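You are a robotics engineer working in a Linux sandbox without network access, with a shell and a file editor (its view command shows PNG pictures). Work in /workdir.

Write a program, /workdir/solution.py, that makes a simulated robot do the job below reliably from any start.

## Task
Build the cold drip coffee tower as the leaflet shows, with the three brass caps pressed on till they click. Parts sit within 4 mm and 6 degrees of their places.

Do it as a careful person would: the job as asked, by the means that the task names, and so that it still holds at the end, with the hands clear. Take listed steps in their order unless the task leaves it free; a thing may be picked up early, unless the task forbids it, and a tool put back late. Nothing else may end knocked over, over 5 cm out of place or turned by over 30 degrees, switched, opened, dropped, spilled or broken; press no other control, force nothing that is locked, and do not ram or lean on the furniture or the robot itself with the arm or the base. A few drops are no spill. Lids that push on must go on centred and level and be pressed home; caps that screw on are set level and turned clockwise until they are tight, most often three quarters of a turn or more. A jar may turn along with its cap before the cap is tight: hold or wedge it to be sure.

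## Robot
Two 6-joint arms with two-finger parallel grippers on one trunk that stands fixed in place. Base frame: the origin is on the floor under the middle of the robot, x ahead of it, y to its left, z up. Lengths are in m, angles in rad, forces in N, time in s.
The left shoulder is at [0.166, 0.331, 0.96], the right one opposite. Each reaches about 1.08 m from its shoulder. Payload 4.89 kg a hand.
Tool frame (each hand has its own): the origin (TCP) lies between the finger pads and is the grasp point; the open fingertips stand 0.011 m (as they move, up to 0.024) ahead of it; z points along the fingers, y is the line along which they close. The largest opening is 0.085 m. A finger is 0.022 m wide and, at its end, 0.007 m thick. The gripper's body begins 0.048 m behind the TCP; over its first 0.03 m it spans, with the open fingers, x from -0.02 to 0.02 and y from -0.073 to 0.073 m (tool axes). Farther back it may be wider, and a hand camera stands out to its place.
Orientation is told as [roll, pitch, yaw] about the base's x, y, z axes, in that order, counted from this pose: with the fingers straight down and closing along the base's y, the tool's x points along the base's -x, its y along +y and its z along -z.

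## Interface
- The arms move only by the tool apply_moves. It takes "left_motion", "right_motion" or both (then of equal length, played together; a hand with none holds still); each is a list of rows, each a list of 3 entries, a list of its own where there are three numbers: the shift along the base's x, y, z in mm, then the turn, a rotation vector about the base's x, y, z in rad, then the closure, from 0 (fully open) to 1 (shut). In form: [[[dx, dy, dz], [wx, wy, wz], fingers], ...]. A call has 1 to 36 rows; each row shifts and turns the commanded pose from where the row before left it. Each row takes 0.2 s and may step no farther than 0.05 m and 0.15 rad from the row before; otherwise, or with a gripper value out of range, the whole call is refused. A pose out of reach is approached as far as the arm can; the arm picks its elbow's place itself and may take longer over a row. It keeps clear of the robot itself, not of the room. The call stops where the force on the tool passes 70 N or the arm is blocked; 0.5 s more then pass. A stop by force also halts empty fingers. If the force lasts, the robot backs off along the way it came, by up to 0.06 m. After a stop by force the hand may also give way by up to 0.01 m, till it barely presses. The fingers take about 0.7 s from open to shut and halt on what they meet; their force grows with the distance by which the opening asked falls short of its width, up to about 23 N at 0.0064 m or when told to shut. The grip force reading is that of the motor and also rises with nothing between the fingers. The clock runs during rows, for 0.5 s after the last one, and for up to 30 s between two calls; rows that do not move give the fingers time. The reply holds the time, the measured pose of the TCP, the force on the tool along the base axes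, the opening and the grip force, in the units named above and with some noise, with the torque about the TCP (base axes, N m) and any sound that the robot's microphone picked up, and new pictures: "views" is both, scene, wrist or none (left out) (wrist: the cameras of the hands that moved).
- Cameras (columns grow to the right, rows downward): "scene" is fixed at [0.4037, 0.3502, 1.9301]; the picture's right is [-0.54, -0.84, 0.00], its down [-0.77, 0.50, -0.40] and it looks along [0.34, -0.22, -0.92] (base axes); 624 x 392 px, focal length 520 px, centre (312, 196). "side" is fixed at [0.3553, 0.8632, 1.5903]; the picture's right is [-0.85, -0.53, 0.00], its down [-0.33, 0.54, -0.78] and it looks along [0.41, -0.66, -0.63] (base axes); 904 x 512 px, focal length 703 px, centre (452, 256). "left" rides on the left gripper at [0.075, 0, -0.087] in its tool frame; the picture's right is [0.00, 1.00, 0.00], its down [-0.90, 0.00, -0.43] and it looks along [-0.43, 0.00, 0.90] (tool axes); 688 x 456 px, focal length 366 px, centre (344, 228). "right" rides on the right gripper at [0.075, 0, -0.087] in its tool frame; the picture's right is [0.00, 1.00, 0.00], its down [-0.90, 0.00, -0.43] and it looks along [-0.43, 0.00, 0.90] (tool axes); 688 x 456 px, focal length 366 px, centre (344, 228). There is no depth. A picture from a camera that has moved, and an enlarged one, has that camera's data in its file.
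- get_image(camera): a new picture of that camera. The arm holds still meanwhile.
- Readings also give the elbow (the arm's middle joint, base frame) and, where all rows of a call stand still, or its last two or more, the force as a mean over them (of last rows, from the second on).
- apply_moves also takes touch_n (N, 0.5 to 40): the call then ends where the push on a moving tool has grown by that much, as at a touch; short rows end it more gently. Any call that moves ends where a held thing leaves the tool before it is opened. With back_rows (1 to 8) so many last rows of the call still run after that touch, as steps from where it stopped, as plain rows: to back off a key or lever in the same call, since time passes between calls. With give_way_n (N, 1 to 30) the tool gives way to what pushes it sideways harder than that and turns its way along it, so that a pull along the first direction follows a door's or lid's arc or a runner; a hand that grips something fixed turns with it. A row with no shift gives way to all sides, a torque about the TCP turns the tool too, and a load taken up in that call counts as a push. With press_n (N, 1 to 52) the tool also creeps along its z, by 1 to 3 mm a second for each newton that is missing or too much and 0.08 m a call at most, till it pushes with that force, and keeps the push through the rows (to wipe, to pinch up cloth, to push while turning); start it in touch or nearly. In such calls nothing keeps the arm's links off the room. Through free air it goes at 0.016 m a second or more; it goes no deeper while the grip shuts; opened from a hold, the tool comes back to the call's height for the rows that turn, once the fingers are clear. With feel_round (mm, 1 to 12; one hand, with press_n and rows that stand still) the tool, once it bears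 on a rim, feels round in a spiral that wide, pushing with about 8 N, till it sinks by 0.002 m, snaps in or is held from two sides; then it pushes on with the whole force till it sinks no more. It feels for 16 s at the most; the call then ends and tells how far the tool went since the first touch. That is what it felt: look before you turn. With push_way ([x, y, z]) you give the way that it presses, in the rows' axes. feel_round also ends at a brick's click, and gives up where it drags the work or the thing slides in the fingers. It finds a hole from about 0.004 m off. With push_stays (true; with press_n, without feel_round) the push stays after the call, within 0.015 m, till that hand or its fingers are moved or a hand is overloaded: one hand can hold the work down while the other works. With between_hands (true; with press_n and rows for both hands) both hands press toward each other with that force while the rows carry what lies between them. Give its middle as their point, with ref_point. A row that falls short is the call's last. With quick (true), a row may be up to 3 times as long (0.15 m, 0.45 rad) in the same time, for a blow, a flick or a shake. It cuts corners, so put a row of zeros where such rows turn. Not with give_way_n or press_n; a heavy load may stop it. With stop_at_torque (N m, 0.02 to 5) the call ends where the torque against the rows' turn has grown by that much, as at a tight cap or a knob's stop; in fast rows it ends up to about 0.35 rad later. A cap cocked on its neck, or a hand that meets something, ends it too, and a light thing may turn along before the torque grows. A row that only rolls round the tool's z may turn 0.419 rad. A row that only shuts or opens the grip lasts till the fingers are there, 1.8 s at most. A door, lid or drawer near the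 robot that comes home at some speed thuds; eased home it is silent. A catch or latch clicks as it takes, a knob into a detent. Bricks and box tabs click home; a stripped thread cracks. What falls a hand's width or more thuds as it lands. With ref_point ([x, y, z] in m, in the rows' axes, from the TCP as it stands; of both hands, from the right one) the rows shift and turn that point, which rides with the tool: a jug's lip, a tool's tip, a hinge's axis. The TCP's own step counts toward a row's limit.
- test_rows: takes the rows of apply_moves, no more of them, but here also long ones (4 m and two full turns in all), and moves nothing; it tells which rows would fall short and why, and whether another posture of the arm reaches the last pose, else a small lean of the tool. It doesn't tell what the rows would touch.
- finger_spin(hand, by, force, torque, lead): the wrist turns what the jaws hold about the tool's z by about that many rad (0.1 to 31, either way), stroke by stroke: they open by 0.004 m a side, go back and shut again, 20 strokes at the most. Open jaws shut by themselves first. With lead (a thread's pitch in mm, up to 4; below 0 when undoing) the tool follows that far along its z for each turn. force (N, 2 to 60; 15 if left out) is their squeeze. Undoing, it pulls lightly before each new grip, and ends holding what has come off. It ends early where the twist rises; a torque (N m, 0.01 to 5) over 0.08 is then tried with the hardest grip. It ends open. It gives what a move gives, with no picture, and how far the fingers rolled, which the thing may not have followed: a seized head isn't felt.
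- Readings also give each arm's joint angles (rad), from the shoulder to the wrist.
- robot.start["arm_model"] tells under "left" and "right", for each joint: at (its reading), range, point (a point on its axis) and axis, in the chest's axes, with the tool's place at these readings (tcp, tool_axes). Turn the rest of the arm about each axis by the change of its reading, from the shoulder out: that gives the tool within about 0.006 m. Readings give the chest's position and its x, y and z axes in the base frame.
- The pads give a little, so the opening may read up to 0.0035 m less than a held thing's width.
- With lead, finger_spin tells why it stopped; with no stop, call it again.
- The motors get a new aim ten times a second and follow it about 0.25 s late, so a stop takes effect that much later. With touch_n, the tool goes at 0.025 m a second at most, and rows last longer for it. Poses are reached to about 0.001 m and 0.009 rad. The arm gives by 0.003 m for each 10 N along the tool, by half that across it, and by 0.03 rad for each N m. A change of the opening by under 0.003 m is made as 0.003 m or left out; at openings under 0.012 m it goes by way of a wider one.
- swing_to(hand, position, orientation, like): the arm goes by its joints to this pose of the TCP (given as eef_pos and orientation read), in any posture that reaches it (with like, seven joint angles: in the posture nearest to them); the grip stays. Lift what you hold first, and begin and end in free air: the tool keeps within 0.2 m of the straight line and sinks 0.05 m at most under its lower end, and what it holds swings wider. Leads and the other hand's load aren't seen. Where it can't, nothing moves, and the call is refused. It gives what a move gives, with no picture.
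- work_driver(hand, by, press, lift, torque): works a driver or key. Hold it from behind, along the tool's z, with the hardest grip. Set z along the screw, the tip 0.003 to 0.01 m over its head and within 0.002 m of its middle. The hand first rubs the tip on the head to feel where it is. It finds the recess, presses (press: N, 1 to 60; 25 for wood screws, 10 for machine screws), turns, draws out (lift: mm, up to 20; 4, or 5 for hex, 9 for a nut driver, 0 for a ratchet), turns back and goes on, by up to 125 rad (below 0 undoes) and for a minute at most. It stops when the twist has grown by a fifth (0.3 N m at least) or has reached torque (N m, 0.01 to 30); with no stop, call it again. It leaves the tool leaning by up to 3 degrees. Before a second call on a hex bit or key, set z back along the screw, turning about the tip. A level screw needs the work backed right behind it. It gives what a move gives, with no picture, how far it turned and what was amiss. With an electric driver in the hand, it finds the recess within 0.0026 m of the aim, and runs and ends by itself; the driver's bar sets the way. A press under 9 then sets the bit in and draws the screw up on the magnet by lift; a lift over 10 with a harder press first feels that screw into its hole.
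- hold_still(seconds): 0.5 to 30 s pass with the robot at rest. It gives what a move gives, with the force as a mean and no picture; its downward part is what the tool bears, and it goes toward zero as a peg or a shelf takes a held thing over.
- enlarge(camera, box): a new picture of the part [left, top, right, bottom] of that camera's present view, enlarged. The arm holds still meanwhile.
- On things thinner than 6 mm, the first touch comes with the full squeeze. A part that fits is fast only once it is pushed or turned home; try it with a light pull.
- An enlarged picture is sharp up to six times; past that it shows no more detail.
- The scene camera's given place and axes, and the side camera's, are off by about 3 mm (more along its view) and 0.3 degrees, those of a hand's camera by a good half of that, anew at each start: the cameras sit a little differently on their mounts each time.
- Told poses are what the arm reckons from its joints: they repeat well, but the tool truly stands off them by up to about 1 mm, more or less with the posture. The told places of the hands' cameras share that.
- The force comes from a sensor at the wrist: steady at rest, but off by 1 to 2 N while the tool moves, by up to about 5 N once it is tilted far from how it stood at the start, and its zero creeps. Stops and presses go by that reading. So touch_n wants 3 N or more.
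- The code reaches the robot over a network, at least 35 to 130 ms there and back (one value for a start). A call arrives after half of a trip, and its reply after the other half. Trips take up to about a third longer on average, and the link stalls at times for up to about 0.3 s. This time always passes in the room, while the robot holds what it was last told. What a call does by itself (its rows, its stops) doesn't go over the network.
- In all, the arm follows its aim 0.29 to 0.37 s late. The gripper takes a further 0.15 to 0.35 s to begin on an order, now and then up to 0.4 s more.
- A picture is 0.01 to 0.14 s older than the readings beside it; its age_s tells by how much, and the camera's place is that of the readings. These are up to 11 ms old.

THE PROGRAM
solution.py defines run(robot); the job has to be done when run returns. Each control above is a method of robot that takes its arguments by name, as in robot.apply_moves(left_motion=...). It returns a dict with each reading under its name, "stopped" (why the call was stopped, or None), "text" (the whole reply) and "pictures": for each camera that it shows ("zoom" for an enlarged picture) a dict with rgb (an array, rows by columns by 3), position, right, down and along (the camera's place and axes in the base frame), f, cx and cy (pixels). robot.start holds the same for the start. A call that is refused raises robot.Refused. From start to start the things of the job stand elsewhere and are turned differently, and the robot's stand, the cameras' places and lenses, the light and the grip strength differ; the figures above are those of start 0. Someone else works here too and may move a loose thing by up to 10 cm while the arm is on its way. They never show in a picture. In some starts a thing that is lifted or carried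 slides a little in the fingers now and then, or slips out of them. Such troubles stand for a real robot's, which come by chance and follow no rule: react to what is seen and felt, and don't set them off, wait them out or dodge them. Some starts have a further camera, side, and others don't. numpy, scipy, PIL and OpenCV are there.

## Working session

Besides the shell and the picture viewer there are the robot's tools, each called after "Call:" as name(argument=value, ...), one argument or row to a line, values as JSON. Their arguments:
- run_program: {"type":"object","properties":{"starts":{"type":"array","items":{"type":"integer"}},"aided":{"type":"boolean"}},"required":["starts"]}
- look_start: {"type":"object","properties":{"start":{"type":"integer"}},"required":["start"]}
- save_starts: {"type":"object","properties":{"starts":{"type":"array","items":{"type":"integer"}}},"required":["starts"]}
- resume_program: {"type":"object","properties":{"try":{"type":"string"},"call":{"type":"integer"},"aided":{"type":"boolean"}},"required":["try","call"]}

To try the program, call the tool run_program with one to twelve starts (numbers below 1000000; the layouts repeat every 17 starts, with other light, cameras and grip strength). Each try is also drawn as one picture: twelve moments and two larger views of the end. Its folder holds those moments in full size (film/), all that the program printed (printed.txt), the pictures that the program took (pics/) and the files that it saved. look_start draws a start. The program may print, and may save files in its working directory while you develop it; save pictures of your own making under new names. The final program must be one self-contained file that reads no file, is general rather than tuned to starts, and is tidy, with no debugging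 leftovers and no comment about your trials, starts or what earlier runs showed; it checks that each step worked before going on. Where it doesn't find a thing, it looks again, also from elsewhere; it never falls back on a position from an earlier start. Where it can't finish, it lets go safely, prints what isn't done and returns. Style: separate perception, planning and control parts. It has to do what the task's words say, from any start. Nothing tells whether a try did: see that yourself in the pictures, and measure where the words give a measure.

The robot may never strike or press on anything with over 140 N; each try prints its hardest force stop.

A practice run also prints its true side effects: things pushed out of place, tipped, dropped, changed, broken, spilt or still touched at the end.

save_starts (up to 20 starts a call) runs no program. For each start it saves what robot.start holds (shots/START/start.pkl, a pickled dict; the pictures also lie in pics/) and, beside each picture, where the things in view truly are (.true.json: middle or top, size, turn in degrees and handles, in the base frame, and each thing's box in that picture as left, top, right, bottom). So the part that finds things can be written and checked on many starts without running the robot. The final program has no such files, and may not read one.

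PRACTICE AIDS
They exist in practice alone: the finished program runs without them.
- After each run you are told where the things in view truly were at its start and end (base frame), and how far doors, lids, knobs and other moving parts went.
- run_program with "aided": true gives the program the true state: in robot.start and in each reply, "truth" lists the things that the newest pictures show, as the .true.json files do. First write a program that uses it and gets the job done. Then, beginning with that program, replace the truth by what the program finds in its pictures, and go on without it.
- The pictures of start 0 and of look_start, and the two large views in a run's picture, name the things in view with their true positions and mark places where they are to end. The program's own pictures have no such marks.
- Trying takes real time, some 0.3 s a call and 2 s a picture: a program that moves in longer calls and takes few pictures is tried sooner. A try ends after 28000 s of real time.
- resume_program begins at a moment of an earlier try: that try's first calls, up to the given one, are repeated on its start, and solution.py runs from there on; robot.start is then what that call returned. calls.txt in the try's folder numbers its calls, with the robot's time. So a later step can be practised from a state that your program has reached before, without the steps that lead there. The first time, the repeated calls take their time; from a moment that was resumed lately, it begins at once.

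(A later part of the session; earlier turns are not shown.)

```bash
cd /workdir; cat src/f_planning.py
```

```text
# ============================================================================
# Planning
# ============================================================================

ROOMY = 25 * MM
PAD_MARGIN, HAND_MARGIN, ARM_MARGIN = 1.2 * MM, 1 * MM, 8 * MM
# By how much the open fingers stand wider than the thing between them, and the cost of that.
SLACKS = {22 * MM: 0.0, 12 * MM: 0.5, 6 * MM: 1.5}


def gaps(things, balls):
    """The gap between each ball and the nearest thing or the table, cut off where it is roomy."""
    centres, radii = balls[..., :3].reshape(-1, 3), balls[..., 3].ravel()
    distance = centres[:, 2] - TABLE_HEIGHT
    for size in (radii < 16 * MM, radii >= 16 * MM):
        within = radii[size].max(initial=0) + ROOMY
        distance[size] = np.minimum(distance[size], distance_to(things, centres[size], within))
    return np.minimum(distance - radii, ROOMY).reshape(balls.shape[:-1])


def spare_room(arm, joints, opening, things):
    """For each set of joint angles, the room beyond the margins: at the pads, and at the rest of the arm."""
    spare, reached = np.full((len(joints), 2), -1.0), ~np.isnan(joints[:, 0])
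    if reached.any():
        hand, links = placed_balls(arm.poses(joints[reached]), hand_balls(opening)), arm.balls(joints[reached])
        camera, forearm = hand[:, -3:-2], links[:, :-4]
        folded = norm(camera[..., :3] - forearm[..., :3]) - camera[..., 3] - forearm[..., 3]
        at_hand, at_links = gaps(things, hand), np.minimum(gaps(things, links).min(1), folded.min(1) - 10 * MM)
        spare[reached, 0] = at_hand[:, :PAD_BALLS].min(1) - PAD_MARGIN
        spare[reached, 1] = np.minimum(at_hand[:, PAD_BALLS:].min(1) - HAND_MARGIN, at_links - ARM_MARGIN)
    return spare


def strain(joints, spare):
    """A cost for postures near the arm's limits and in tight places; endless where they are ruled out."""
    elbow, wrist, roll = joints[:, 2], np.abs(joints[:, 4]), np.abs(joints[:, 5])
    posture = 2 * np.maximum([0.65 - elbow, np.abs(wrist - np.pi / 2) - 0.8, roll - 2.6], 0).sum(0) + 0.1 * roll
    tightness = np.sum([2 * MM, 8 * MM] / (np.maximum(spare, 0) + 1.5 * MM), 1)
    return np.where(spare.min(1) > 0, posture + tightness, np.inf)


@dataclass(eq=False)
class Grip:
    """A way to hold a thing: the tool's pose in the thing's frame, and the width between the pads."""
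    hold: np.ndarray
    width: float
    cost: float = 0.0


# Where round things are gripped: the radius there, and heights over the foot, the best first.
BANDS = {"long post": (11.5, (90, 70, 110, 125)), "short post": (11.5, (70, 55, 90)), "carafe": (27, (72, 76)),
         "funnel": (28, (33, 36)), "chamber": (27.5, (66, 72)), "sieve": (28, (56, 58.5)),
         "spreader": (7.8, (19, 21)), "cap": (11, (12, 15)), "globe": (26.8, (116, 118)),
         "stopper": (29, (13, 15.5)), "needle": (10, (110, 112.5, 115))}
TILTS = np.array([0, 12, 22, 30, 38, 45, 52, 60, 68, 76, 90, 105, 120, 135, 150, 180]) * DEG


def pinch(contact, width, tilt, bite, aside=0):
    """The tool that pinches along y at the contact's pose, tilted about y.

    Its tips are `bite` beyond the contact, and its pads' middle is `aside` from it (mm).
    """
    return contact @ turn(-Y * tilt) @ frame((aside * MM, 0, fingertip(width) - bite * MM), FINGERS_DOWN)


def round_grips(kind, fine):
    radius, heights = BANDS[kind]
    tilts = steps(150, 4) * DEG if fine else np.r_[TILTS, -TILTS[1:-1]]
    contacts = [(7, 0), (3.5, 0), (4.5, 6), (4.5, -6)] if fine else [(16, 0), (10, 0), (5.5, 0)]
    for (rank, height), tilt, (bite, aside) in itertools.product(enumerate(heights), tilts, contacts):
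        hold = pinch(frame(Z * height * MM), 2 * radius * MM, tilt, bite, aside)
        sights = carry(inverse(hold @ CAMERA_MOUNT), [(0, 0, 0), (0, 0, -35 * MM)])
        unseen = np.sum(np.abs(np.arctan2(sights[:, 1], sights[:, 2])) > 28 * DEG)
        cost = 0.15 * rank + 4 / bite + 0.15 * abs(aside) + 0.5 * unseen + 0.7 * abs(tilt - 25 * DEG) ** 0.5
        yield Grip(hold, 2 * radius * MM, cost)


def end_grips(kind):
    """One pad goes on the thing's foot, the other one on its top."""
    shape = SHAPES[kind]
    for side, aside, bite in itertools.product((1, -1), steps(5, 2.5), (8, 5.5, 3.5, 2)):
        contact = frame(shape.middle) @ turn(X * side * np.pi / 2)
        yield Grip(pinch(contact, shape.high[2], 0, bite, aside), shape.high[2], 1 + 4 / bite + 0.1 * abs(aside))


def plate_grips():
    """One finger goes into the middle hole, the other one on the edge."""
    board = SHAPES["plate"].solids[0]
    for side, half_turn, tilt in itertools.product(range(4), (0, np.pi), steps(32, 4) * DEG):
        finger = 11 * MM / np.cos(tilt) + board.half[2] * abs(np.tan(tilt))
        width = board.half[1] - np.sqrt(board.holes[0, 2] ** 2 - finger ** 2)
        contact = turn(Z * side * np.pi / 2) @ upright((0, width / 2 - board.half[1], board.half[2]), half_turn)
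        for bite in (12, 4):
            yield Grip(pinch(contact, width, tilt, bite), width, 6 / bite + 5 * abs(tilt) + 240 * tilt ** 4)


@cache
def grips_of(kind, manner="usual"):
    """The usual, the fine or the endwise grips in which nothing but the pads' faces touches the thing."""
    if manner == "endwise":
        candidates = end_grips(kind) if kind in ("cap", "spreader", "stopper") else []
    else:
        candidates = plate_grips() if kind == "plate" else round_grips(kind, manner == "fine")
    grips = []
    for grip in candidates:
        balls = placed_balls(grip.hold[None], hand_balls(grip.width))[0]
        room = SHAPES[kind].distance(balls[:, :3], 60 * MM) - balls[:, 3]
        faces = grid(steps(11, 1.375) * MM, [-grip.width / 2, grip.width / 2], fingertip(grip.width) - np.r_[0:37:2] * MM)
        pressed_in = -SHAPES[kind].distance(carry(grip.hold, faces), 1 * MM).min()
        if pressed_in < 0.45 * MM and room[PAD_BALLS:].min() > 3.5 * MM:
            grips.append(grip)
    return grips


@dataclass
class Load:
    """A thing in a hand: the grip that is planned with, the hold as measured, and how it showed when it was gripped.

    `illusion` is the shift, in the tool's frame, from where the thing is to where the hand's camera shows it.
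    """
    thing: Thing
    arm: Arm
    grip: Grip
    hold: np.ndarray
    support: float
    illusion: np.ndarray


@dataclass
class Access:
    """How a hand gets at a thing: its pose there, the shifts by which it leaves, and by how much it cuts the margins."""
    tool: np.ndarray
    opening: float
    empty_way: np.ndarray
    loaded_way: np.ndarray
    leeway: float


class Site:
    """The ways in which one arm can hold a thing at one pose, by grip and by spin about the thing's axis."""

    def __init__(self, arm, thing, others, grips, rise=0.0, step=15, leeway=0.0):
        self.arm, self.thing, self.others, self.rise, self.leeway, self.accesses = arm, thing, others, rise, leeway, {}
        spins = np.array([turn(Z * spin) for spin in np.arange(0, 1 if thing.kind == "plate" else 360, step) * DEG])
        tools = thing.pose @ spins @ np.array([grip.hold for grip in grips])[:, None]
        joints = arm.joints(tools.reshape(-1, 4, 4))
        joints[tools[..., 2, 2].ravel() > 0.3] = np.nan
        costs = [strain(batch, spare_room(arm, batch, grips[0].width, others) + leeway)
                 for batch in np.array_split(joints, len(joints) // 3000 + 1)]
        self.grips, self.tools, self.costs = grips, tools, np.concatenate(costs).reshape(tools.shape[:2])

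    def narrowed(self):
        """Drops the grips that are ruled out; None if all are."""
        kept = np.flatnonzero(np.isfinite(self.costs.min(1)))
        self.grips, self.tools, self.costs = [self.grips[k] for k in kept], self.tools[kept], self.costs[kept]
        return self if len(kept) else None

    def along(self, tool, shifts, opening, things):
        joints = self.arm.joints(np.array([shifted(tool, shift) for shift in shifts]))
        spare = spare_room(self.arm, joints, opening, things) + self.leeway
        jumps = np.r_[False, np.abs(np.diff(joints, axis=0)).max(1) > 0.5]
        return np.where(jumps, np.inf, strain(joints, spare))

    def empty_way(self, tool, width):
        """The cost, the opening and the shift of the best straight way out for the open hand."""
        back, ways = -tool[:3, 2], []
        itself = self.thing.shape.distance
        directions = [back, unit(back + Z), Z, unit(back * [1, 1, 0] + 0.05 * Z)]
        for (rank, direction), slack in itertools.product(enumerate(directions), SLACKS):
            opening, shifts = min(width + slack, FULL_OPENING), np.outer(np.linspace(0, 0.1, 15), direction)
            balls = placed_balls(np.array([inverse(self.thing.pose) @ shifted(tool, shift) for shift in shifts]),
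                                 hand_balls(opening))
            room = (itself(balls[..., :3].reshape(-1, 3), 60 * MM).reshape(len(shifts), -1) - balls[..., 3]).min(1)
            costs = np.where(room > 2 * MM - self.leeway, self.along(tool, shifts, opening, self.others), np.inf)
            costs = np.maximum.accumulate(costs) + 12 * (0.1 - norm(shifts)) + 0.3 * rank + SLACKS[slack]
            end = int(np.argmin(np.where(room > 8 * MM, costs, np.inf)[7:])) + 7
            ways.append((costs[end], opening, shifts[end]))
            if costs[end] < 2 + SLACKS[slack]:
                break
        return min(ways, key=lambda way: way[0])

    def loaded_way(self, tool, width):
        """The cost and the shift of a straight way out that brings the held thing clear of the others."""
        skin = carry(self.thing.pose, self.thing.shape.skin)
        lengths = np.arange(0, 0.15, 0.006)
        sideways = [] if self.rise else [unit(-tool[:3, 2] * [1, 1, 0] + slope * Z) for slope in (0.25, 0.04)]
        for direction in [Z] + sideways:
            shifts = np.outer(lengths, direction)
            room = distance_to(self.others, (skin + shifts[:, None]).reshape(-1, 3), ROOMY).reshape(len(shifts), -1).min(1)
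            costs = np.where(room > min(room[0], 0) - 1.5 * MM, self.along(tool, shifts, width, self.others), np.inf)
            costs = np.maximum.accumulate(costs) + 80 * np.maximum(18 * MM - room, 0)
            costs += 50 * np.maximum(max(self.rise, 20 * MM) + 16 * MM - lengths, 0) + lengths
            end = int(np.argmin(np.where((room > 5 * MM) & (lengths > self.rise), costs, np.inf)))
            if end:
                return costs[end], shifts[end]
        return np.inf, None

    def settle(self, index):
        """The access by a grip's cheapest spin; None while that spin's cost is still being raised to its true one."""
        key = index, int(np.argmin(self.costs[index]))
        if key in self.accesses:
            return self.accesses[key]
        tool, width = self.tools[key], self.grips[index].width
        cost, loaded = self.loaded_way(tool, width)
        if np.isfinite(cost):
            empty_cost, opening, empty = self.empty_way(tool, width)
            cost, self.accesses[key] = (cost + empty_cost) / 2, Access(tool, opening, empty, loaded, self.leeway)
        self.costs[key] = max(cost - 0.4, self.costs[key])
        return None


def common_grip(sites, limit=np.inf):
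    """The cheapest grip that suits all the sites, as (cost, grip, accesses); None if none is under the limit."""
    own = np.array([grip.cost for grip in sites[0].grips])
    while True:
        totals = own + sum(site.costs.min(1) for site in sites)
        index = int(np.argmin(totals))
        if not totals[index] < limit:
            return None
        accesses = [site.settle(index) for site in sites]
        if None not in accesses:
            return totals[index], sites[0].grips[index], accesses


@dataclass
class Transfer:
    """One arm takes a thing to a pose; `depth` is how far the thing goes into or onto something there."""
    arm: Arm
    grip: Grip
    pick: Access
    target: np.ndarray
    depth: float
    cost: float


RACK_DEPTHS = {"globe": 34, "chamber": 45, "funnel": 18, "needle": 100, "long post": 15, "short post": 15}
# The leans at which things are put down on the bare table.
TABLE_LEANS = {"cap": 90, "plate": 0, "carafe": 0, "sieve": 0, "spreader": 0, "stopper": 0}


def free_spots(kind, others, count):
    """Places on the table with room for a thing and for a hand over it."""
    spots = grid(np.arange(0.66, 0.9, 0.02), np.arange(-0.5, 0.5, 0.02), [TABLE_HEIGHT])
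    columns = (spots[:, None] + np.outer([0.008, 0.03, 0.06, 0.16, 0.28], Z)).reshape(-1, 3)
    room = distance_to(others, columns, 0.2).reshape(len(spots), -1).min(1)
    breadth = norm(SHAPES[kind].hull[:, :2]).max()
    merits = np.where((room > breadth + 30 * MM) & (spots[:, 0] > TABLE_EDGE + breadth + 30 * MM),
                      np.minimum(room, breadth + 0.09) - 0.15 * np.abs(spots[:, 1]), -np.inf)
    for _ in range(count):
        if np.isfinite(merits.max()):
            spot = spots[np.argmax(merits)]
            merits[norm(spots - spot) < 0.11] = -np.inf
            yield spot


def table_places(kind, lean, others):
    yaws = (0, 90, 180, 270) if kind == "plate" else (180, 135, 225, 90, 270, 0) if lean else (0,)
    for spot in free_spots(kind, others, 5):
        yield from ((upright(spot, yaw * DEG) @ rest_pose(kind, lean), 0.0) for yaw in yaws)


def parking_places(kind, others):
    """Poses, with their depths, in which a thing can be put down for a while."""
    for slot in World(others).free_slots(kind):
        depth = RACK_DEPTHS.get(kind, 0) * MM
        yield from ((slot @ turn(Z * yaw), depth) for yaw in np.arange(0, 360, 90 if kind == "plate" else 360) * DEG)
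    if kind in TABLE_LEANS:
        yield from table_places(kind, TABLE_LEANS[kind], others)


ARMS = [Arm(hand) for hand in HANDS]
# Ever wider searches for a way to pick a thing up: arms, manners of grip with their steps in spin, leeway and surcharge.
SEARCHES = [(ARMS, {"usual": 15}, 0, 0), (ARMS, {"endwise": 5, "fine": 5}, 0, 0),
            (ARMS + [Arm(hand, flipped=True) for hand in HANDS], {"endwise": 1.5, "fine": 6}, 3 * MM, 8)]
GOOD_TRANSFER, REGRIP_SAVING = 6.0, 2.0


def pick_sites(thing, others, search=SEARCHES[0]):
    arms, manners, leeway, _ = search
    sites = [Site(arm, thing, others, grips_of(thing.kind, manner), 0, step, leeway).narrowed()
             for arm in arms for manner, step in manners.items() if grips_of(thing.kind, manner)]
    return sorted(filter(None, sites), key=lambda site: site.costs.min())


def pick_cost(thing, others):
    """How hard it is to pick the thing up at all."""
    best = np.inf
    for search in SEARCHES:
        for site in pick_sites(thing, others, search) if best > GOOD_TRANSFER + search[3] else []:
            best = min(best, (common_grip([site], best) or [np.inf])[0] + search[3])
    return best


def best_transfer(picks, target, others, depth, limit=np.inf):
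    """The cheapest transfer from one of the sites to the target pose."""
    best = None
    for pick in picks:
        if pick.costs.min() < limit:
            found = common_grip([pick, Site(pick.arm, Thing(pick.thing.kind, target), others, pick.grips, depth)], limit)
            if found:
                limit, grip, (access, _) = found
                best = Transfer(pick.arm, grip, access, target, depth, limit)
    return best


def plan_transfers(thing, others, target, depth, later=None):
    """The transfers that bring a thing to its target: straight there, or else by way of a parking place.

    With `later`, the things that will stand about when its turn comes, it is parked now in any case.
    """
    best, least = [], np.inf
    for search in SEARCHES:
        surcharge = search[3]
        picks = pick_sites(thing, others, search) if least > GOOD_TRANSFER + surcharge + 1 else []
        picks = [site for site in picks if common_grip([site], least - surcharge)]
        direct = None if later else best_transfer(picks, target, others, depth, least - surcharge)
        if direct:
            best, least = [direct], direct.cost + surcharge
        for pose, sunk in parking_places(thing.kind, later or others) if picks and least > GOOD_TRANSFER else []:
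            limit, regrip = least - surcharge + REGRIP_SAVING, pick_sites(Thing(thing.kind, pose), later or others)
            second = best_transfer(regrip, target, later or others, depth, limit)
            first = second and best_transfer(picks, pose, others, sunk, limit - second.cost)
            if first:
                best, least = [first, second], first.cost + second.cost + surcharge - REGRIP_SAVING
                if second.cost < GOOD_TRANSFER:
                    break
    return best


def plan_righting(thing, others):
    """For a thing that no plan suits: a transfer to a free place, as nearly upright as the hand can turn it."""
    for search in SEARCHES:
        picks = [site for site in pick_sites(thing, others, search) if common_grip([site])]
        for lean in sorted((0, 30, 55, 75, 90), reverse=thing.kind == "cap") if picks else ():
            for pose, depth in table_places(thing.kind, lean, others):
                transfer = best_transfer(picks, pose, others, depth)
                if transfer:
                    return transfer
    return None


def plan_putting(load, target, depth, others):
    """How the hand gets at the target with the thing as it holds it; None if it can't."""
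    for leeway in (0, 3 * MM):
        found = common_grip([Site(load.arm, Thing(load.thing.kind, target), others, [load.grip], depth, 5, leeway)])
        if found:
            return found[2][0]
    return None


class Router:
    """Finds an arm's way through free air, as corners in joint space."""

    LEVERS = np.array([0.9, 0.9, 0.6, 0.35, 0.3, 0.18])
    # Ever wider searches: the number of chance detours, and the room that is wanted beyond the margins.
    TRIES = [(0, 10 * MM), (30, 10 * MM), (90, 10 * MM), (91, 4 * MM), (200, 1 * MM)]

    def __init__(self, arm, things, opening, load=np.zeros((0, 3))):
        self.arm, self.things, self.opening = arm, things, opening
        self.load = np.c_[load, np.zeros(len(load))]

    def room(self, joints):
        load = gaps(self.things, placed_balls(self.arm.poses(joints), self.load))
        return np.minimum(spare_room(self.arm, joints, self.opening, self.things).min(1), load.min(1, initial=ROOMY))

    def is_clear(self, joints, ends, rooms, wanted):
        """Whether each posture has room enough; near the ends it needs hardly more than they have."""
        poses, away = self.arm.poses(joints), norm((joints[:, None] - ends) * self.LEVERS)
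        needed = np.minimum((np.minimum(rooms, 0.6 * rooms) - 1 * MM + 12 * wanted * away).min(1), wanted)
        over_table = min(TABLE_EDGE + 0.04, self.arm.poses(ends)[:, 0, 3].min() - 0.02)
        nearest = over_table if len(self.load) and wanted > 5 * MM else 0.33
        return (self.room(joints) > needed) & (poses[:, 0, 3] > nearest) & (poses[:, 2, 3] < 1.45)

    def detours(self, ends, count):
        """Postures above and before the two ends, and so many by chance about and under the way between them."""
        chance = np.random.default_rng(count)
        shifts = grid([0, -0.06, -0.16], [0], [0, 0.03, 0.07, 0.12, 0.18, 0.27])[1:]
        shares = np.r_[np.repeat([0, 1], len(shifts)), np.clip(chance.uniform(-0.4, 1.4, count), 0, 1)]
        poses = self.arm.poses(ends[0] + shares[:, None] * (ends[1] - ends[0]))
        strays = chance.uniform((-0.3, -0.2, -0.05), (0.05, 0.2, 0.35), (count, 3)) * chance.uniform(0.1, 1, (count, 1))
        poses[:, :3, 3] += np.vstack([shifts, shifts, strays])
        if len(self.load):
            lowered = poses.copy()
            lowered[:, 2, 3] -= self.heights(poses) - chance.uniform(0.14, 0.4, len(poses)) ** 2
            poses = np.vstack([poses, lowered])
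        joints = self.arm.joints(poses)
        return joints[~np.isnan(joints[:, 0])]

    def heights(self, poses):
        """How high the load hangs over the table."""
        return placed_balls(poses, self.load)[..., 2].min(1) - TABLE_HEIGHT

    def hazards(self, corners):
        """The weight of each leg: a load is best carried low, and far from the table's edge."""
        if not len(self.load):
            return 1
        poses = self.arm.poses(corners)
        hazards = 1 + 25 * self.heights(poses) * (1 + 6 * np.maximum(TABLE_EDGE + 0.2 - poses[:, 0, 3], 0))
        return np.add.outer(hazards, hazards) / 2

    def route(self, start, goal):
        ends = np.array([start, goal])
        rooms = self.room(ends)
        for count, wanted in self.TRIES[2 if len(self.load) else 0:]:
            detours = self.detours(ends, count)
            corners = np.vstack([ends, detours[self.is_clear(detours, ends, rooms, wanted)]])
            lengths, clear = norm((corners[:, None] - corners) * self.LEVERS), set()
            costs = lengths * self.hazards(corners) + 0.1
            while True:
                onward, path = dijkstra(costs, indices=1, return_predecessors=True)[1], [0]
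                while onward[path[-1]] >= 0:
                    path.append(onward[path[-1]])
                if path[-1] != 1:
                    break
                for leg in sorted(set(zip(path, path[1:])) - clear, key=min):
                    joints = np.linspace(*corners[list(leg)], int(lengths[leg] / (12 * MM)) + 8)
                    if not all(self.is_clear(part, ends, rooms, wanted).all() for part in (joints[3::6], joints)):
                        costs[leg] = costs[leg[::-1]] = np.inf
                        break
                    clear.add(leg)
                else:
                    return corners[path]
        return None


def plan_looks(things, points, distances, arms):
    """Arms and their joint angles from which the hand's camera sees the points, the best first."""
    aim, looks = points.mean(0), []
    slants = [(0, 0)] + list(itertools.product((20, 38, 55, 70), range(0, 360, 30)))
    for (slant, bearing), distance in itertools.product(slants, distances):
        sight = upright(aim, bearing * DEG) @ turn(Y * (np.pi - slant * DEG)) @ frame(-Z * distance)
        tools = np.array([sight @ turn(Z * roll) @ turn(-X * 8 * DEG) for roll in np.arange(0, 360, 45) * DEG])
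        looks.append((sight[:3, 3], 0.3 * abs(slant - 25) * DEG + distance, tools @ inverse(CAMERA_MOUNT)))
    options = []
    for arm in arms:
        joints = arm.joints(np.vstack([tools for _, _, tools in looks]))
        costs = strain(joints, spare_room(arm, joints, FULL_OPENING, things) - 8 * MM).reshape(len(looks), -1)
        for (eye, cost, _), rolls, postures in zip(looks, costs, joints.reshape(len(looks), -1, 6)):
            seen = in_sight(eye, points, things).mean() if np.isfinite(rolls.min()) else 0
            if seen:
                options.append((cost + 0.2 * rolls.min() - 3 * seen, arm, postures[np.argmin(rolls)]))
    return [option[1:] for option in sorted(options, key=lambda option: option[0])]
```

```bash
cd /workdir; cat src/g_control.py
```

```text
# ============================================================================
# Control
# ============================================================================

class Trouble(Exception):
    """Something didn't go as planned; the job takes stock and tries again."""


class Hopeless(Exception):
    """The job can't be finished."""


MOST_ROWS, ROW_SHIFT, ROW_TURN = 36, 0.044, 0.13


def eased(length):
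    """Shares of a way that would take `length` rows at full speed, with a gentle start and end."""
    for count in itertools.count(1):
        speeds = np.minimum(np.minimum(np.arange(count), np.arange(count)[::-1]) / 2.5 + 0.2, 1)
        if speeds.sum() >= length:
            return np.cumsum(speeds) / speeds.sum()


def straight(start, end, pace=1.0):
    length = max(apart(start, end) / ROW_SHIFT, norm(turn_between(start, end)) / ROW_TURN)
    return [blend(start, end, share) for share in eased(length / pace)]


def swept(arm, start, end, pace):
    """The tool's poses, row by row, while the joints go evenly from start to end."""
    joints = np.linspace(start, end, 60)
    poses = arm.poses(joints)
    turns = Rotation.from_matrix(poses[1:, :3, :3] @ poses[:-1, :3, :3].transpose(0, 2, 1)).magnitude()
    rows = np.max([norm(np.diff(poses[:, :3, 3], axis=0)) / ROW_SHIFT, turns / ROW_TURN,
                   np.abs(np.diff(joints, axis=0)).max(1) / 0.2], 0)
    marks = np.r_[0, np.cumsum(rows + 1e-9)]
    shares = np.interp(eased(marks[-1] / pace) * marks[-1], marks, np.linspace(0, 1, len(marks)))
    return list(arm.poses(start + shares[:, None] * (end - start)))


class Body:
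    """The robot: its readings, its moves and its pictures."""

    def __init__(self, robot):
        self.robot, self.reading = robot, robot.start
        self.closures = {hand: 1 - min(self.opening(hand) / FULL_OPENING, 1) for hand in HANDS}
        self.mounts, self.greys = dict.fromkeys(HANDS, CAMERA_MOUNT), {}
        self.slipped, self.sounds = False, []

    def tool(self, hand):
        rotation = Rotation.from_euler("xyz", self.reading[f"{hand}_orientation"]).as_matrix()
        return frame(self.reading[f"{hand}_eef_pos"], rotation @ FINGERS_DOWN)

    def joints(self, hand):
        return np.delete(self.reading[f"{hand}_joint angles"], 2)

    def arm(self, hand):
        return Arm(hand, bool(self.joints(hand)[4] < 0))

    def opening(self, hand):
        return self.reading[f"{hand}_grip_width"]

    @property
    def clicked(self):
        return bool({"click", "snap"} & set(self.sounds))

    def call(self, control, **arguments):
        try:
            reply = getattr(self.robot, control)(**arguments)
        except self.robot.Refused as refusal:
            raise Trouble(f"the robot refused a move ({refusal})") from None
        self.reading = {**self.reading, **reply}
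        self.sounds += reply.get("heard", "").replace(",", " ").split()
        self.slipped |= "left the tool" in (reply["stopped"] or "")
        return reply

    def follow(self, paths, **options):
        """Leads each hand through its poses, one a row; tells why the move was stopped, if it was."""
        count = max(map(len, paths.values()))
        for rows in np.array_split(np.arange(count), -(-count // MOST_ROWS)):
            motions = {}
            for hand, path in paths.items():
                poses = [self.tool(hand)] + [path[min(row, len(path) - 1)] for row in rows]
                motions[f"{hand}_motion"] = [
                    [((after - before)[:3, 3] / MM).tolist(), turn_between(before, after).tolist(), self.closures[hand]]
                    for before, after in zip(poses, poses[1:])]
            stopped = self.call("apply_moves", **motions, **options)["stopped"]
            if stopped:
                return stopped
        return None

    def go(self, paths, **options):
        """Like follow, for moves that must arrive."""
        stopped = self.follow(paths, **options)
        for hand, path in paths.items():
            if stopped or apart(self.tool(hand), path[-1]) > 6 * MM:
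                raise Trouble(f"the {hand} hand didn't arrive ({stopped})")

    def move(self, hand, pose, pace=0.5):
        self.go({hand: straight(self.tool(hand), pose, pace)})

    def feel_along(self, hand, pose, force):
        """Goes slowly straight to a pose, and gives up at a touch."""
        start = self.tool(hand)
        count = int(apart(start, pose) / (4.5 * MM)) + 2
        self.go({hand: [blend(start, pose, share) for share in np.linspace(0, 1, count)[1:]]}, touch_n=force)

    def press_down(self, hand, force):
        """Presses straight down with this force, and eases off again."""
        path = [shifted(self.tool(hand), -Z * depth) for depth in np.linspace(0, 5 + 0.8 * force, 30)[1:] * MM]
        if not self.follow({hand: path}, touch_n=force):
            self.follow({hand: [shifted(self.tool(hand), (self.tool(hand) - path[-1])[:3, 3])]})

    def travel(self, arm, corners, pace):
        path = []
        for start, end in zip(corners, corners[1:]):
            leg = swept(arm, start, end, pace)
            if path and len(path + leg) > MOST_ROWS:
                self.go({arm.hand: path})
                path = []
            path += leg
        self.go({arm.hand: path})

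    def swing(self, arm):
        """Swings an arm's wrist over, into the posture of this one."""
        pose = arm.poses(arm.threshold[None])[0]
        angles = Rotation.from_matrix(pose[:3, :3] @ FINGERS_DOWN).as_euler("xyz")
        self.call("swing_to", hand=arm.hand, position=pose[:3, 3].tolist(), orientation=angles.tolist(),
                  like=np.insert(arm.threshold, 2, 0).tolist())
        if self.arm(arm.hand) != arm:
            raise Trouble(f"the {arm.hand} wrist didn't swing over")

    def stand(self, hand, rows=1, **options):
        return self.call("apply_moves", **{f"{hand}_motion": [[[0, 0, 0], [0, 0, 0], self.closures[hand]]] * rows}, **options)

    def set_fingers(self, hand, opening):
        closure = float(np.clip(1 - opening / FULL_OPENING, 0, 1))
        if abs(closure - self.closures[hand]) > 0.01:
            self.closures[hand] = closure
            self.stand(hand)
            self.slipped = False

    def seen_tool(self, hand, picture):
        """The tool's pose for a picture of its camera, whose axes are told more finely than the tool's own."""
        axes = np.c_[picture["right"], picture["down"], picture["along"]] @ CAMERA_MOUNT[:3, :3].T
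        return frame(self.tool(hand)[:3, 3], Rotation.from_matrix(axes).as_matrix())

    def hand_balls(self, hand, tool):
        return placed_balls(tool[None], hand_balls(min(round(self.opening(hand), 3), FULL_OPENING)))[0]

    def look(self, hand):
        """A view from a hand's camera, and the tool's pose in it."""
        picture = self.stand(hand, views="wrist")["pictures"][hand]
        tool = self.seen_tool(hand, picture)
        return View(picture, tool @ self.mounts[hand], self.hand_balls(hand, tool)[:-3], self.greys.get(hand)), tool

    def overlook(self):
        """A view from the fixed camera."""
        picture = self.call("get_image", camera="scene")["pictures"]["scene"]
        camera = frame(picture["position"], np.c_[picture["right"], picture["down"], picture["along"]])
        balls = [self.hand_balls(hand, self.tool(hand)) for hand in HANDS]
        balls += [self.arm(hand).balls(self.joints(hand)[None])[0] for hand in HANDS]
        return View(picture, camera, np.vstack(balls), self.greys.get("scene"))
```

```bash
cd /workdir; cat src/h_job.py
```

```text
def pointing_down(x, y, z, tilt=0.0):
    return frame((x, y, z)) @ turn(-Y * tilt) @ frame(rotation=FINGERS_DOWN)


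WAITING = {"left": pointing_down(0.45, 0.6, 1.1), "right": pointing_down(0.45, -0.6, 1.1)}
OVERVIEWS = [{"left": pointing_down(0.7, 0.46, 1.08), "right": pointing_down(0.7, -0.42, 1.08)},
             {"left": pointing_down(0.72, 0.2, 1.08), "right": pointing_down(0.72, -0.16, 1.08)},
             {"left": pointing_down(0.85, 0.22, 1.08, 0.15), "right": pointing_down(0.87, -0.4, 1.06, 0.15)},
             {"left": pointing_down(0.6, 0.36, 1.02, 0.5), "right": pointing_down(0.62, -0.26, 1.0, 0.55)}]


class Pilot:
    """Leads the arms through free air, round all that is known."""

    def __init__(self, body, world):
        self.body, self.world = body, world

    def withdraw(self, hand):
        if apart(self.body.tool(hand), WAITING[hand]) > 20 * MM:
            self.travel(Arm(hand), Arm(hand).joints(WAITING[hand][None])[0], self.body.opening(hand))

    def reach(self, arm, tool, opening, load=None):
        """Brings a hand to a pose, with the other arm out of its way."""
        self.withdraw(HANDS[arm.hand == HANDS[0]])
        self.travel(arm, arm.joints(tool[None])[0], opening, load)

    def travel(self, arm, joints, opening, load=None):
        present = self.body.arm(arm.hand)
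        if present != arm:
            self.travel(present, present.threshold, self.body.opening(arm.hand))
            self.body.swing(arm)
        if load:
            skin = carry(inverse(load.hold), load.thing.shape.skin)
            router = Router(arm, self.world.without(load.thing), opening, skin)
        else:
            router = Router(arm, self.world.things, opening)
            self.body.set_fingers(arm.hand, opening)
        corners = router.route(self.body.joints(arm.hand), joints)
        if corners is None:
            raise Trouble(f"no free way for the {arm.hand} hand")
        self.body.travel(arm, corners, 0.5 if load else 1.0)

    def look_at(self, points, distances, arms=ARMS):
        """A view of the points from wherever they show best; None if they can't be seen."""
        for arm, joints in plan_looks(self.world.things, points, distances, arms)[:1]:
            self.reach(arm, arm.poses(joints[None])[0], FULL_OPENING)
            return self.body.look(arm.hand)[0]
        return None


# ============================================================================
# The job
# ============================================================================

class Scout:
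    """Keeps the world model true: finds the things, and checks that they are where they are thought to be."""

    def __init__(self, pilot):
        self.pilot, self.body, self.world = pilot, pilot.body, pilot.world

    def survey(self):
        """Calibrates the cameras and finds the whole kit."""
        body, shots = self.body, {hand: [] for hand in HANDS}
        for poses in [WAITING] + OVERVIEWS:
            body.go({hand: straight(body.tool(hand), poses[hand]) for hand in HANDS})
            if poses is WAITING:
                overview = body.overlook()
            for hand in HANDS:
                shots[hand].append(body.look(hand))
        views = []
        for hand in HANDS:
            body.mounts[hand] = calibrate_mount([view for view, _ in shots[hand][:3]])
            own = [view.taken_from(tool @ body.mounts[hand], view.blockers) for view, tool in shots[hand][1:]]
            body.greys[hand] = table_grey(own, TABLE_HEIGHT)
            for view in own:
                view.grey = body.greys[hand]
            views += own
        overview.grey = body.greys["scene"] = table_grey([overview], TABLE_HEIGHT)
        self.search(views, [overview])

    def look_at_thing(self, thing):
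        return self.pilot.look_at(all_points([thing]), np.array([0.15, 0.2, 0.28]) + thing.shape.radius)

    def search(self, views=(), far_views=()):
        """Looks into the views, then at doubtful sightings and at unseen places, till nothing is missing."""
        world, views, checked = self.world, list(views), []
        places = grid(np.arange(0.62, 1.11, 0.02), np.arange(-0.6, 0.62, 0.02), [TABLE_HEIGHT + 12 * MM])
        hopes = 0.02 + np.max([np.exp(-(norm(places[:, :2] - pose[:2, 3]) / 0.13) ** 2)
                               for poses in world.lost.values() for pose in poses] + [0 * places[:, 0]], 0)
        for _ in range(30):
            finder = Finder(world, views, list(far_views), checked)
            doubtful = [sighting.thing for kind in world.missing() if views for sighting in finder.find(kind)]
            if not world.missing():
                world.lost.clear()
                return
            unchecked = [thing for thing in doubtful if not finder.was_checked(thing)]
            if unchecked:
                checked.append(unchecked[0].middle)
                view = self.look_at_thing(unchecked[0])
            else:
                hopes[distance_to(world.things, places + 10 * MM * Z, 20 * MM) < 12 * MM] = 0
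                for view in views:
                    hopes[view.sees(places, world.things) & (norm(places - view.eye) < 0.55)] *= 0.01
                close = norm(places[:, None] - places) < 0.07
                aimed = close[np.argmax(close @ hopes)]
                aimed = aimed & (hopes > 0.1 * hopes[aimed].max())
                hopes[aimed] *= 0.4
                view = self.pilot.look_at(places[aimed], (0.26, 0.32))
            views += [view] * bool(view)
        raise Hopeless(f"not found: {', '.join(world.missing())}")

    def verify(self, thing, view=None, *other_poses):
        """Refines a thing's pose from the view or from a look of its own, and gives it up as lost if it isn't there."""
        for look in (lambda: view, lambda: self.look_at_thing(thing)):
            view = look()
            if view:
                fit = EdgeFitter([thing], [view], self.world.without(thing)).fit(resting(thing, 1.5))
                if fit.support > 0.3 and fit.seen > 12:
                    thing.pose = fit.motion @ thing.pose
                    return
        if view and fit.seen > 12:
            self.world.lose(thing, *other_poses)
            raise Trouble(f"the {thing.kind} isn't in its place")


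class Handler:
    """Picks things up and puts them down."""

    # Where a part that doesn't go in is tried next (mm): along the camera's view, which tells least, and across it.
    PROBES = [(0, 0), (0, 0), (3, 0), (-3, 0), (0, 3), (0, -3), (6, 0), (-6, 0), (4, 4), (-4, -4), (4, -4), (-4, 4)]

    def __init__(self, scout):
        self.scout, self.pilot, self.body, self.world = scout, scout.pilot, scout.body, scout.world
        self.load = None

    # --- Picking up

    def pick(self, thing, transfer):
        """Takes a thing up; False if it lies otherwise than the transfer was planned for."""
        access, hand, planned = transfer.pick, transfer.arm.hand, thing.pose
        start, others = shifted(access.tool, access.empty_way), self.world.without(thing)
        hidden = access.leeway and in_sight((start @ CAMERA_MOUNT)[:3, 3], all_points([thing]), others).mean() < 0.35
        view = self.scout.look_at_thing(thing) if hidden else None
        self.pilot.reach(transfer.arm, start, access.opening)
        sighting = confirm(thing, [view or self.body.look(hand)[0]], others)
        if sighting.merit < 0.5 and sighting.support < 0.55:
            self.world.lose(thing)
            raise Trouble(f"the {thing.kind} isn't where it was")
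        moved, thing.pose = norm(sighting.thing.middle - thing.middle), sighting.thing.pose
        if moved > (1.5 if access.leeway else 5) * MM or norm(turn_between(planned, thing.pose)) > 8 * DEG:
            return False
        tool = thing.pose @ inverse(planned) @ access.tool
        self.body.move(hand, shifted(tool, 0.8 * access.empty_way))
        try:
            self.body.feel_along(hand, tool, 18 if access.leeway else 7)
            self.grasp(thing, transfer, inverse(tool) @ thing.pose, sighting.support)
        except Trouble:
            self.let_go(hand, access.opening, shifted(tool, access.empty_way))
            self.world.lose(thing)
            raise
        lifted = shifted(thing.pose, access.loaded_way)
        self.body.move(hand, lifted @ self.load.hold, 0.35)
        self.inspect_load()
        if lifted[2, 3] - thing.position[2] > 3 * MM:
            self.body.move(hand, shifted(self.body.tool(hand), Z * (lifted[2, 3] - thing.position[2])), 0.35)
        return True

    def grasp(self, thing, transfer, meant, support):
        """Shuts the fingers on a thing that is meant to have this pose in the tool's frame."""
        hand = transfer.arm.hand
        view, tool = self.body.look(hand)
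        fit = EdgeFitter([thing], [view], self.world.without(thing)).fit(resting(thing, 1.2))
        if fit.seen > 12 and fit.support < 0.45 * support:
            raise Trouble(f"the {thing.kind} isn't between the fingers")
        self.body.set_fingers(hand, 0)
        if abs(self.body.opening(hand) - transfer.grip.width + 1 * MM) > 4 * MM:
            raise Trouble(f"the fingers didn't shut on the {thing.kind} as they should")
        # The pads square the thing up; only its offsets within their plane remain.
        seen, contact = inverse(tool) @ fit.motion @ thing.pose, Z * 10 * MM
        twist = np.r_[carry(seen @ inverse(meant), contact) - contact, turn_between(meant, seen)] * [1, 0, 1, 0, 1, 0]
        hold = inverse(twisted(meant, twist, contact))
        illusion = fit_illusion(thing.moved(fit.motion), view, self.world.without(thing))
        thing.pose = tool @ inverse(hold)
        self.load = Load(thing, transfer.arm, transfer.grip, hold, illusion.support, illusion.motion[:3, 3] @ tool[:3, :3])

    def holds(self):
        return self.body.opening(self.load.arm.hand) > 4 * MM and not self.body.slipped

    def inspect_load(self):
        """Measures how the thing sits in the hand; gives the view and the tool's pose in the thing's frame."""
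        load, thing = self.load, self.load.thing
        view, tool = self.body.look(load.arm.hand)
        if not self.holds():
            raise Trouble(f"the {thing.kind} slipped out of the hand")
        illusion = tool[:3, :3] @ load.illusion
        thing.pose = shifted(tool @ inverse(load.hold), illusion)
        fit, slid = fit_in_hand(thing, tool, view, self.world.without(thing), load.support)
        thing.pose = shifted(fit.motion @ thing.pose, -illusion)
        hold = inverse(thing.pose) @ tool
        if slid:
            if apart(hold, load.hold) > 2 * MM or norm(turn_between(hold, load.hold)) > 2 * DEG:
                load.grip = Grip(hold, load.grip.width)
            load.hold, load.support = hold, fit.support
        return view, hold

    # --- Putting down

    def let_go(self, hand, opening, clear):
        self.body.set_fingers(hand, opening)
        self.body.move(hand, clear, 0.4)

    def aligned(self, target, hold):
        """The tool's pose, turned no more than needed, that brings the held thing to the target."""
        if self.load.thing.kind != "plate":
            off = inverse(target) @ self.body.tool(self.load.arm.hand) @ inverse(hold)
            target = target @ turn(Z * np.arctan2(off[1, 0] - off[0, 1], off[0, 0] + off[1, 1]))
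        return target @ hold

    def lower(self, tool, depth, force=5):
        """Lowers the hand to the tool's pose till it touches; tells how far above that pose it stopped."""
        hand = self.load.arm.hand
        heights = [self.body.tool(hand)[2, 3] - tool[2, 3]]
        while heights[-1] > -7 * MM:
            delicate = heights[-1] < 7 * MM or heights[-1] > depth - 6 * MM
            heights.append(heights[-1] - (1.3 if delicate else 4) * MM)
        self.body.follow({hand: [shifted(tool, Z * height) for height in heights]}, touch_n=force)
        if not self.holds():
            raise Trouble(f"the {self.load.thing.kind} slipped out of the hand")
        return self.body.tool(hand)[2, 3] - tool[2, 3]

    def insert(self, aim, depth):
        """Lowers the held thing into its place, which `aim` finds in a view; gives the pose that it was aimed at."""
        hand = self.load.arm.hand
        for along, across in np.array(self.PROBES) * MM:
            for _ in range(3):
                view, hold = self.inspect_load()
                target = aim(view)
                tool = self.aligned(target, hold)
                tool = shifted(tool, along * unit(np.cross(tool[:3, 1], Z)) + across * tool[:3, 1])
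                way = shifted(tool, Z * (depth + 6 * MM))
                far = norm((way - self.body.tool(hand))[:2, 3]) > 7 * MM or norm(turn_between(way, self.body.tool(hand))) > 5 * DEG
                self.body.move(hand, shifted(way, Z * 6 * MM * far), 0.3)
                if not far:
                    break
            height = self.lower(tool, depth)
            if 2.5 * MM < height < depth - 6 * MM:
                height = self.lower(tool, depth, 10)
            if height < max(4 * MM, depth - 8 * MM):
                return tool @ inverse(hold)
            self.body.move(hand, shifted(self.body.tool(hand), Z * (depth + 10 * MM - height)), 0.3)
        raise Trouble(f"the {self.load.thing.kind} doesn't go in")

    def press_home(self):
        """Presses the held cap down, ever harder, till it is heard to click; tells whether it was."""
        for force in (18, 26, 34, 40):
            if not self.body.clicked:
                self.body.press_down(self.load.arm.hand, force)
        return self.body.clicked

    def release(self, opening, way):
        """Opens the hand and draws it back; gives the pose in which the thing was let go."""
        load, self.load = self.load, None
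        tool = self.body.tool(load.arm.hand)
        load.thing.pose = tool @ inverse(load.hold)
        self.let_go(load.arm.hand, opening, shifted(tool, way))
        return load.thing.pose

    def seat(self, target, depth, aim=None):
        """Takes the held thing into its place; gives the hand's access and the thing's pose there."""
        load, thing = self.load, self.load.thing
        access = plan_putting(load, target, depth, self.world.without(thing))
        if not access:
            raise Trouble(f"the {thing.kind} can't be put there as it is held")
        self.pilot.reach(load.arm, shifted(access.tool, access.loaded_way), load.grip.width, load)
        self.body.sounds.clear()
        try:
            return access, self.insert(aim or (lambda view: target), depth)
        except Trouble:
            if not self.holds():
                self.world.lose(thing, self.release(access.opening, access.empty_way), target)
            raise

    def leave(self, access, pose):
        """Lets the seated thing go, and checks that it stays."""
        thing, hand = self.load.thing, self.load.arm.hand
        released = self.release(access.opening, access.empty_way)
        thing.pose = pose
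        self.scout.verify(thing, self.body.look(hand)[0], released)

    def put(self, target, depth):
        self.leave(*self.seat(target, depth))

    def empty_hand(self):
        """Puts a thing that is still held aside, or gives one up as lost that has fallen."""
        load, thing, hand = self.load, self.load.thing, self.load.arm.hand
        others = self.world.without(thing)
        self.body.stand(hand, 4)
        if self.holds():
            tipped = (table_places(thing.kind, lean, others) for lean in (0, 90, 55))
            for pose, depth in itertools.chain(parking_places(thing.kind, others), *tipped):
                if plan_putting(load, pose, depth, others):
                    return self.put(pose, depth)
            self.set_down_anyhow()
        way = 0.04 * (Z - self.body.tool(hand)[:3, 2])
        self.release(min(load.grip.width + 10 * MM, FULL_OPENING), way)
        self.world.lose(thing)

    def set_down_anyhow(self):
        """Lowers the held thing onto a free place till it or the hand touches."""
        load, hand = self.load, self.load.arm.hand
        for spot in free_spots(load.thing.kind, self.world.without(load.thing), 5):
            tool = frame(spot + 0.17 * Z, self.body.tool(hand)[:3, :3])
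            if not np.isnan(load.arm.joints(np.array([tool, shifted(tool, -0.16 * Z)]))).any():
                self.pilot.reach(load.arm, tool, load.grip.width, load)
                self.body.follow({hand: straight(tool, shifted(tool, -0.16 * Z), 0.12)}, touch_n=5)
                return


class Job:
    """Follows the leaflet, and takes stock after whatever goes wrong."""

    MOST_ATTEMPTS = 12

    def __init__(self, robot):
        self.body, self.world = Body(robot), World()
        self.pilot = Pilot(self.body, self.world)
        self.scout = Scout(self.pilot)
        self.handler = Handler(self.scout)
        self.built, self.steps, self.clicked = {}, leaflet_steps(Thing("base", np.eye(4))), set()

    def aim(self, step, view):
        """The step's target as a view of the hand shows it."""
        whole, bearers = fit_bearers(step, self.built, view, self.world.things)
        if whole.seen > 40 and whole.support < 0.15:
            raise Trouble("the tower isn't where it was")
        return step.target(bearers)

    def check_storey(self, arms=ARMS):
        """Looks at the parts that have been built in since the last plate."""
        parts = list(itertools.takewhile(lambda part: part.kind not in ("plate", "base"), reversed(self.built.values())))
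        tops = np.vstack([carry(part.pose, circle(5 * MM, part.shape.high[2], 4)) for part in parts])
        view = self.pilot.look_at(tops, (0.24, 0.3), arms)
        for part in parts:
            self.scout.verify(part, view)

    def fit_part(self, step):
        """Brings a part one transfer nearer to its place in the tower."""
        target, depth = step.target(self.built), step.depth * MM
        thing = min(self.world.all(step.kind, placed=False),
                    key=lambda each: (apart(each.pose, target) > 40 * MM, each.middle[0]))
        if step in self.clicked and apart(thing.pose, target) < 10 * MM:
            thing.placed, self.built[step.name] = True, thing
            return
        plan = plan_transfers(thing, self.world.without(thing), target, depth)
        transfer = plan[0] if plan else plan_righting(thing, self.world.without(thing))
        if not transfer:
            raise Trouble(f"no way to get at the {step.kind}")
        if len(plan) == 1 and step.kind == "plate":
            self.check_storey([transfer.arm])
        if not self.handler.pick(thing, transfer):
            return
        if len(plan) != 1:
            self.handler.put(transfer.target, transfer.depth)
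            return
        access, pose = self.handler.seat(target, depth, partial(self.aim, step))
        if step.kind == "cap" and self.handler.press_home():
            self.clicked.add(step)
        thing.placed, self.built[step.name] = True, thing
        self.handler.leave(access, pose)

    def clear_the_way(self):
        """Parks the parts that would be hard to get at once the tower has grown."""
        built, loose = dict(self.built), [thing for thing in self.world.things if not thing.placed]
        for step in self.steps_left():
            target = step.target(built)
            thing = min((each for each in loose if each.kind == step.kind), key=lambda each: each.middle[0])
            loose.remove(thing)
            later = loose + list(built.values())
            if norm((thing.middle - built["base"].middle)[:2]) < 0.3 and step.kind != "plate":
                cost = pick_cost(thing, later)
                if cost > GOOD_TRANSFER - 1 and pick_cost(thing, self.world.without(thing)) < cost - 1:
                    for _ in range(3):
                        plan = plan_transfers(thing, self.world.without(thing), target, step.depth * MM, later)
                        if plan and self.handler.pick(thing, plan[0]):
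                            self.handler.put(plan[0].target, plan[0].depth)
                            break
            built[step.name] = Thing(step.kind, target)

    def steps_left(self):
        return [step for step in self.steps if step.name not in self.built]

    def take_stock(self):
        """Empties the hand, finds what is missing, and strikes what has left the tower off the list."""
        if self.handler.load:
            self.handler.empty_hand()
            for base in self.world.all("base"):
                self.scout.verify(base)
        if not self.world.things:
            self.scout.survey()
        elif self.world.missing():
            self.scout.search(far_views=[self.body.overlook()])
        base, former = self.world.all("base")[0], self.built.get("base")
        self.built = {name: part for name, part in self.built.items() if part in self.world.things}
        if base is not former:
            for part in self.built.values():
                part.pose = base.pose @ inverse(former.pose) @ part.pose
            base.placed, self.built, self.steps = True, {"base": base, **self.built}, leaflet_steps(base)

    def build(self):
        attempts = Counter()
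        while attempts[len(self.built)] < self.MOST_ATTEMPTS:
            attempts[len(self.built)] += 1
            try:
                self.take_stock()
                if not self.steps_left():
                    return self.check_storey()
                if self.steps_left()[0] is self.steps[2]:
                    self.clear_the_way()
                self.fit_part(self.steps_left()[0])
            except Trouble as trouble:
                print(f"Setback: {trouble}")
        raise Hopeless("too many setbacks")

    def finish(self):
        """Puts down what is still held, and takes the hands clear."""
        for action in [self.handler.empty_hand] * bool(self.handler.load) + [partial(self.pilot.withdraw, hand) for hand in HANDS]:
            try:
                action()
            except Trouble as trouble:
                print(f"Setback: {trouble}")


def run(robot):
    job = Job(robot)
    try:
        job.build()
    except Hopeless as reason:
        print(f"Giving up: {reason}.  Not done: {', '.join(step.name for step in job.steps_left()) or 'the check'}.")
    job.finish()
```

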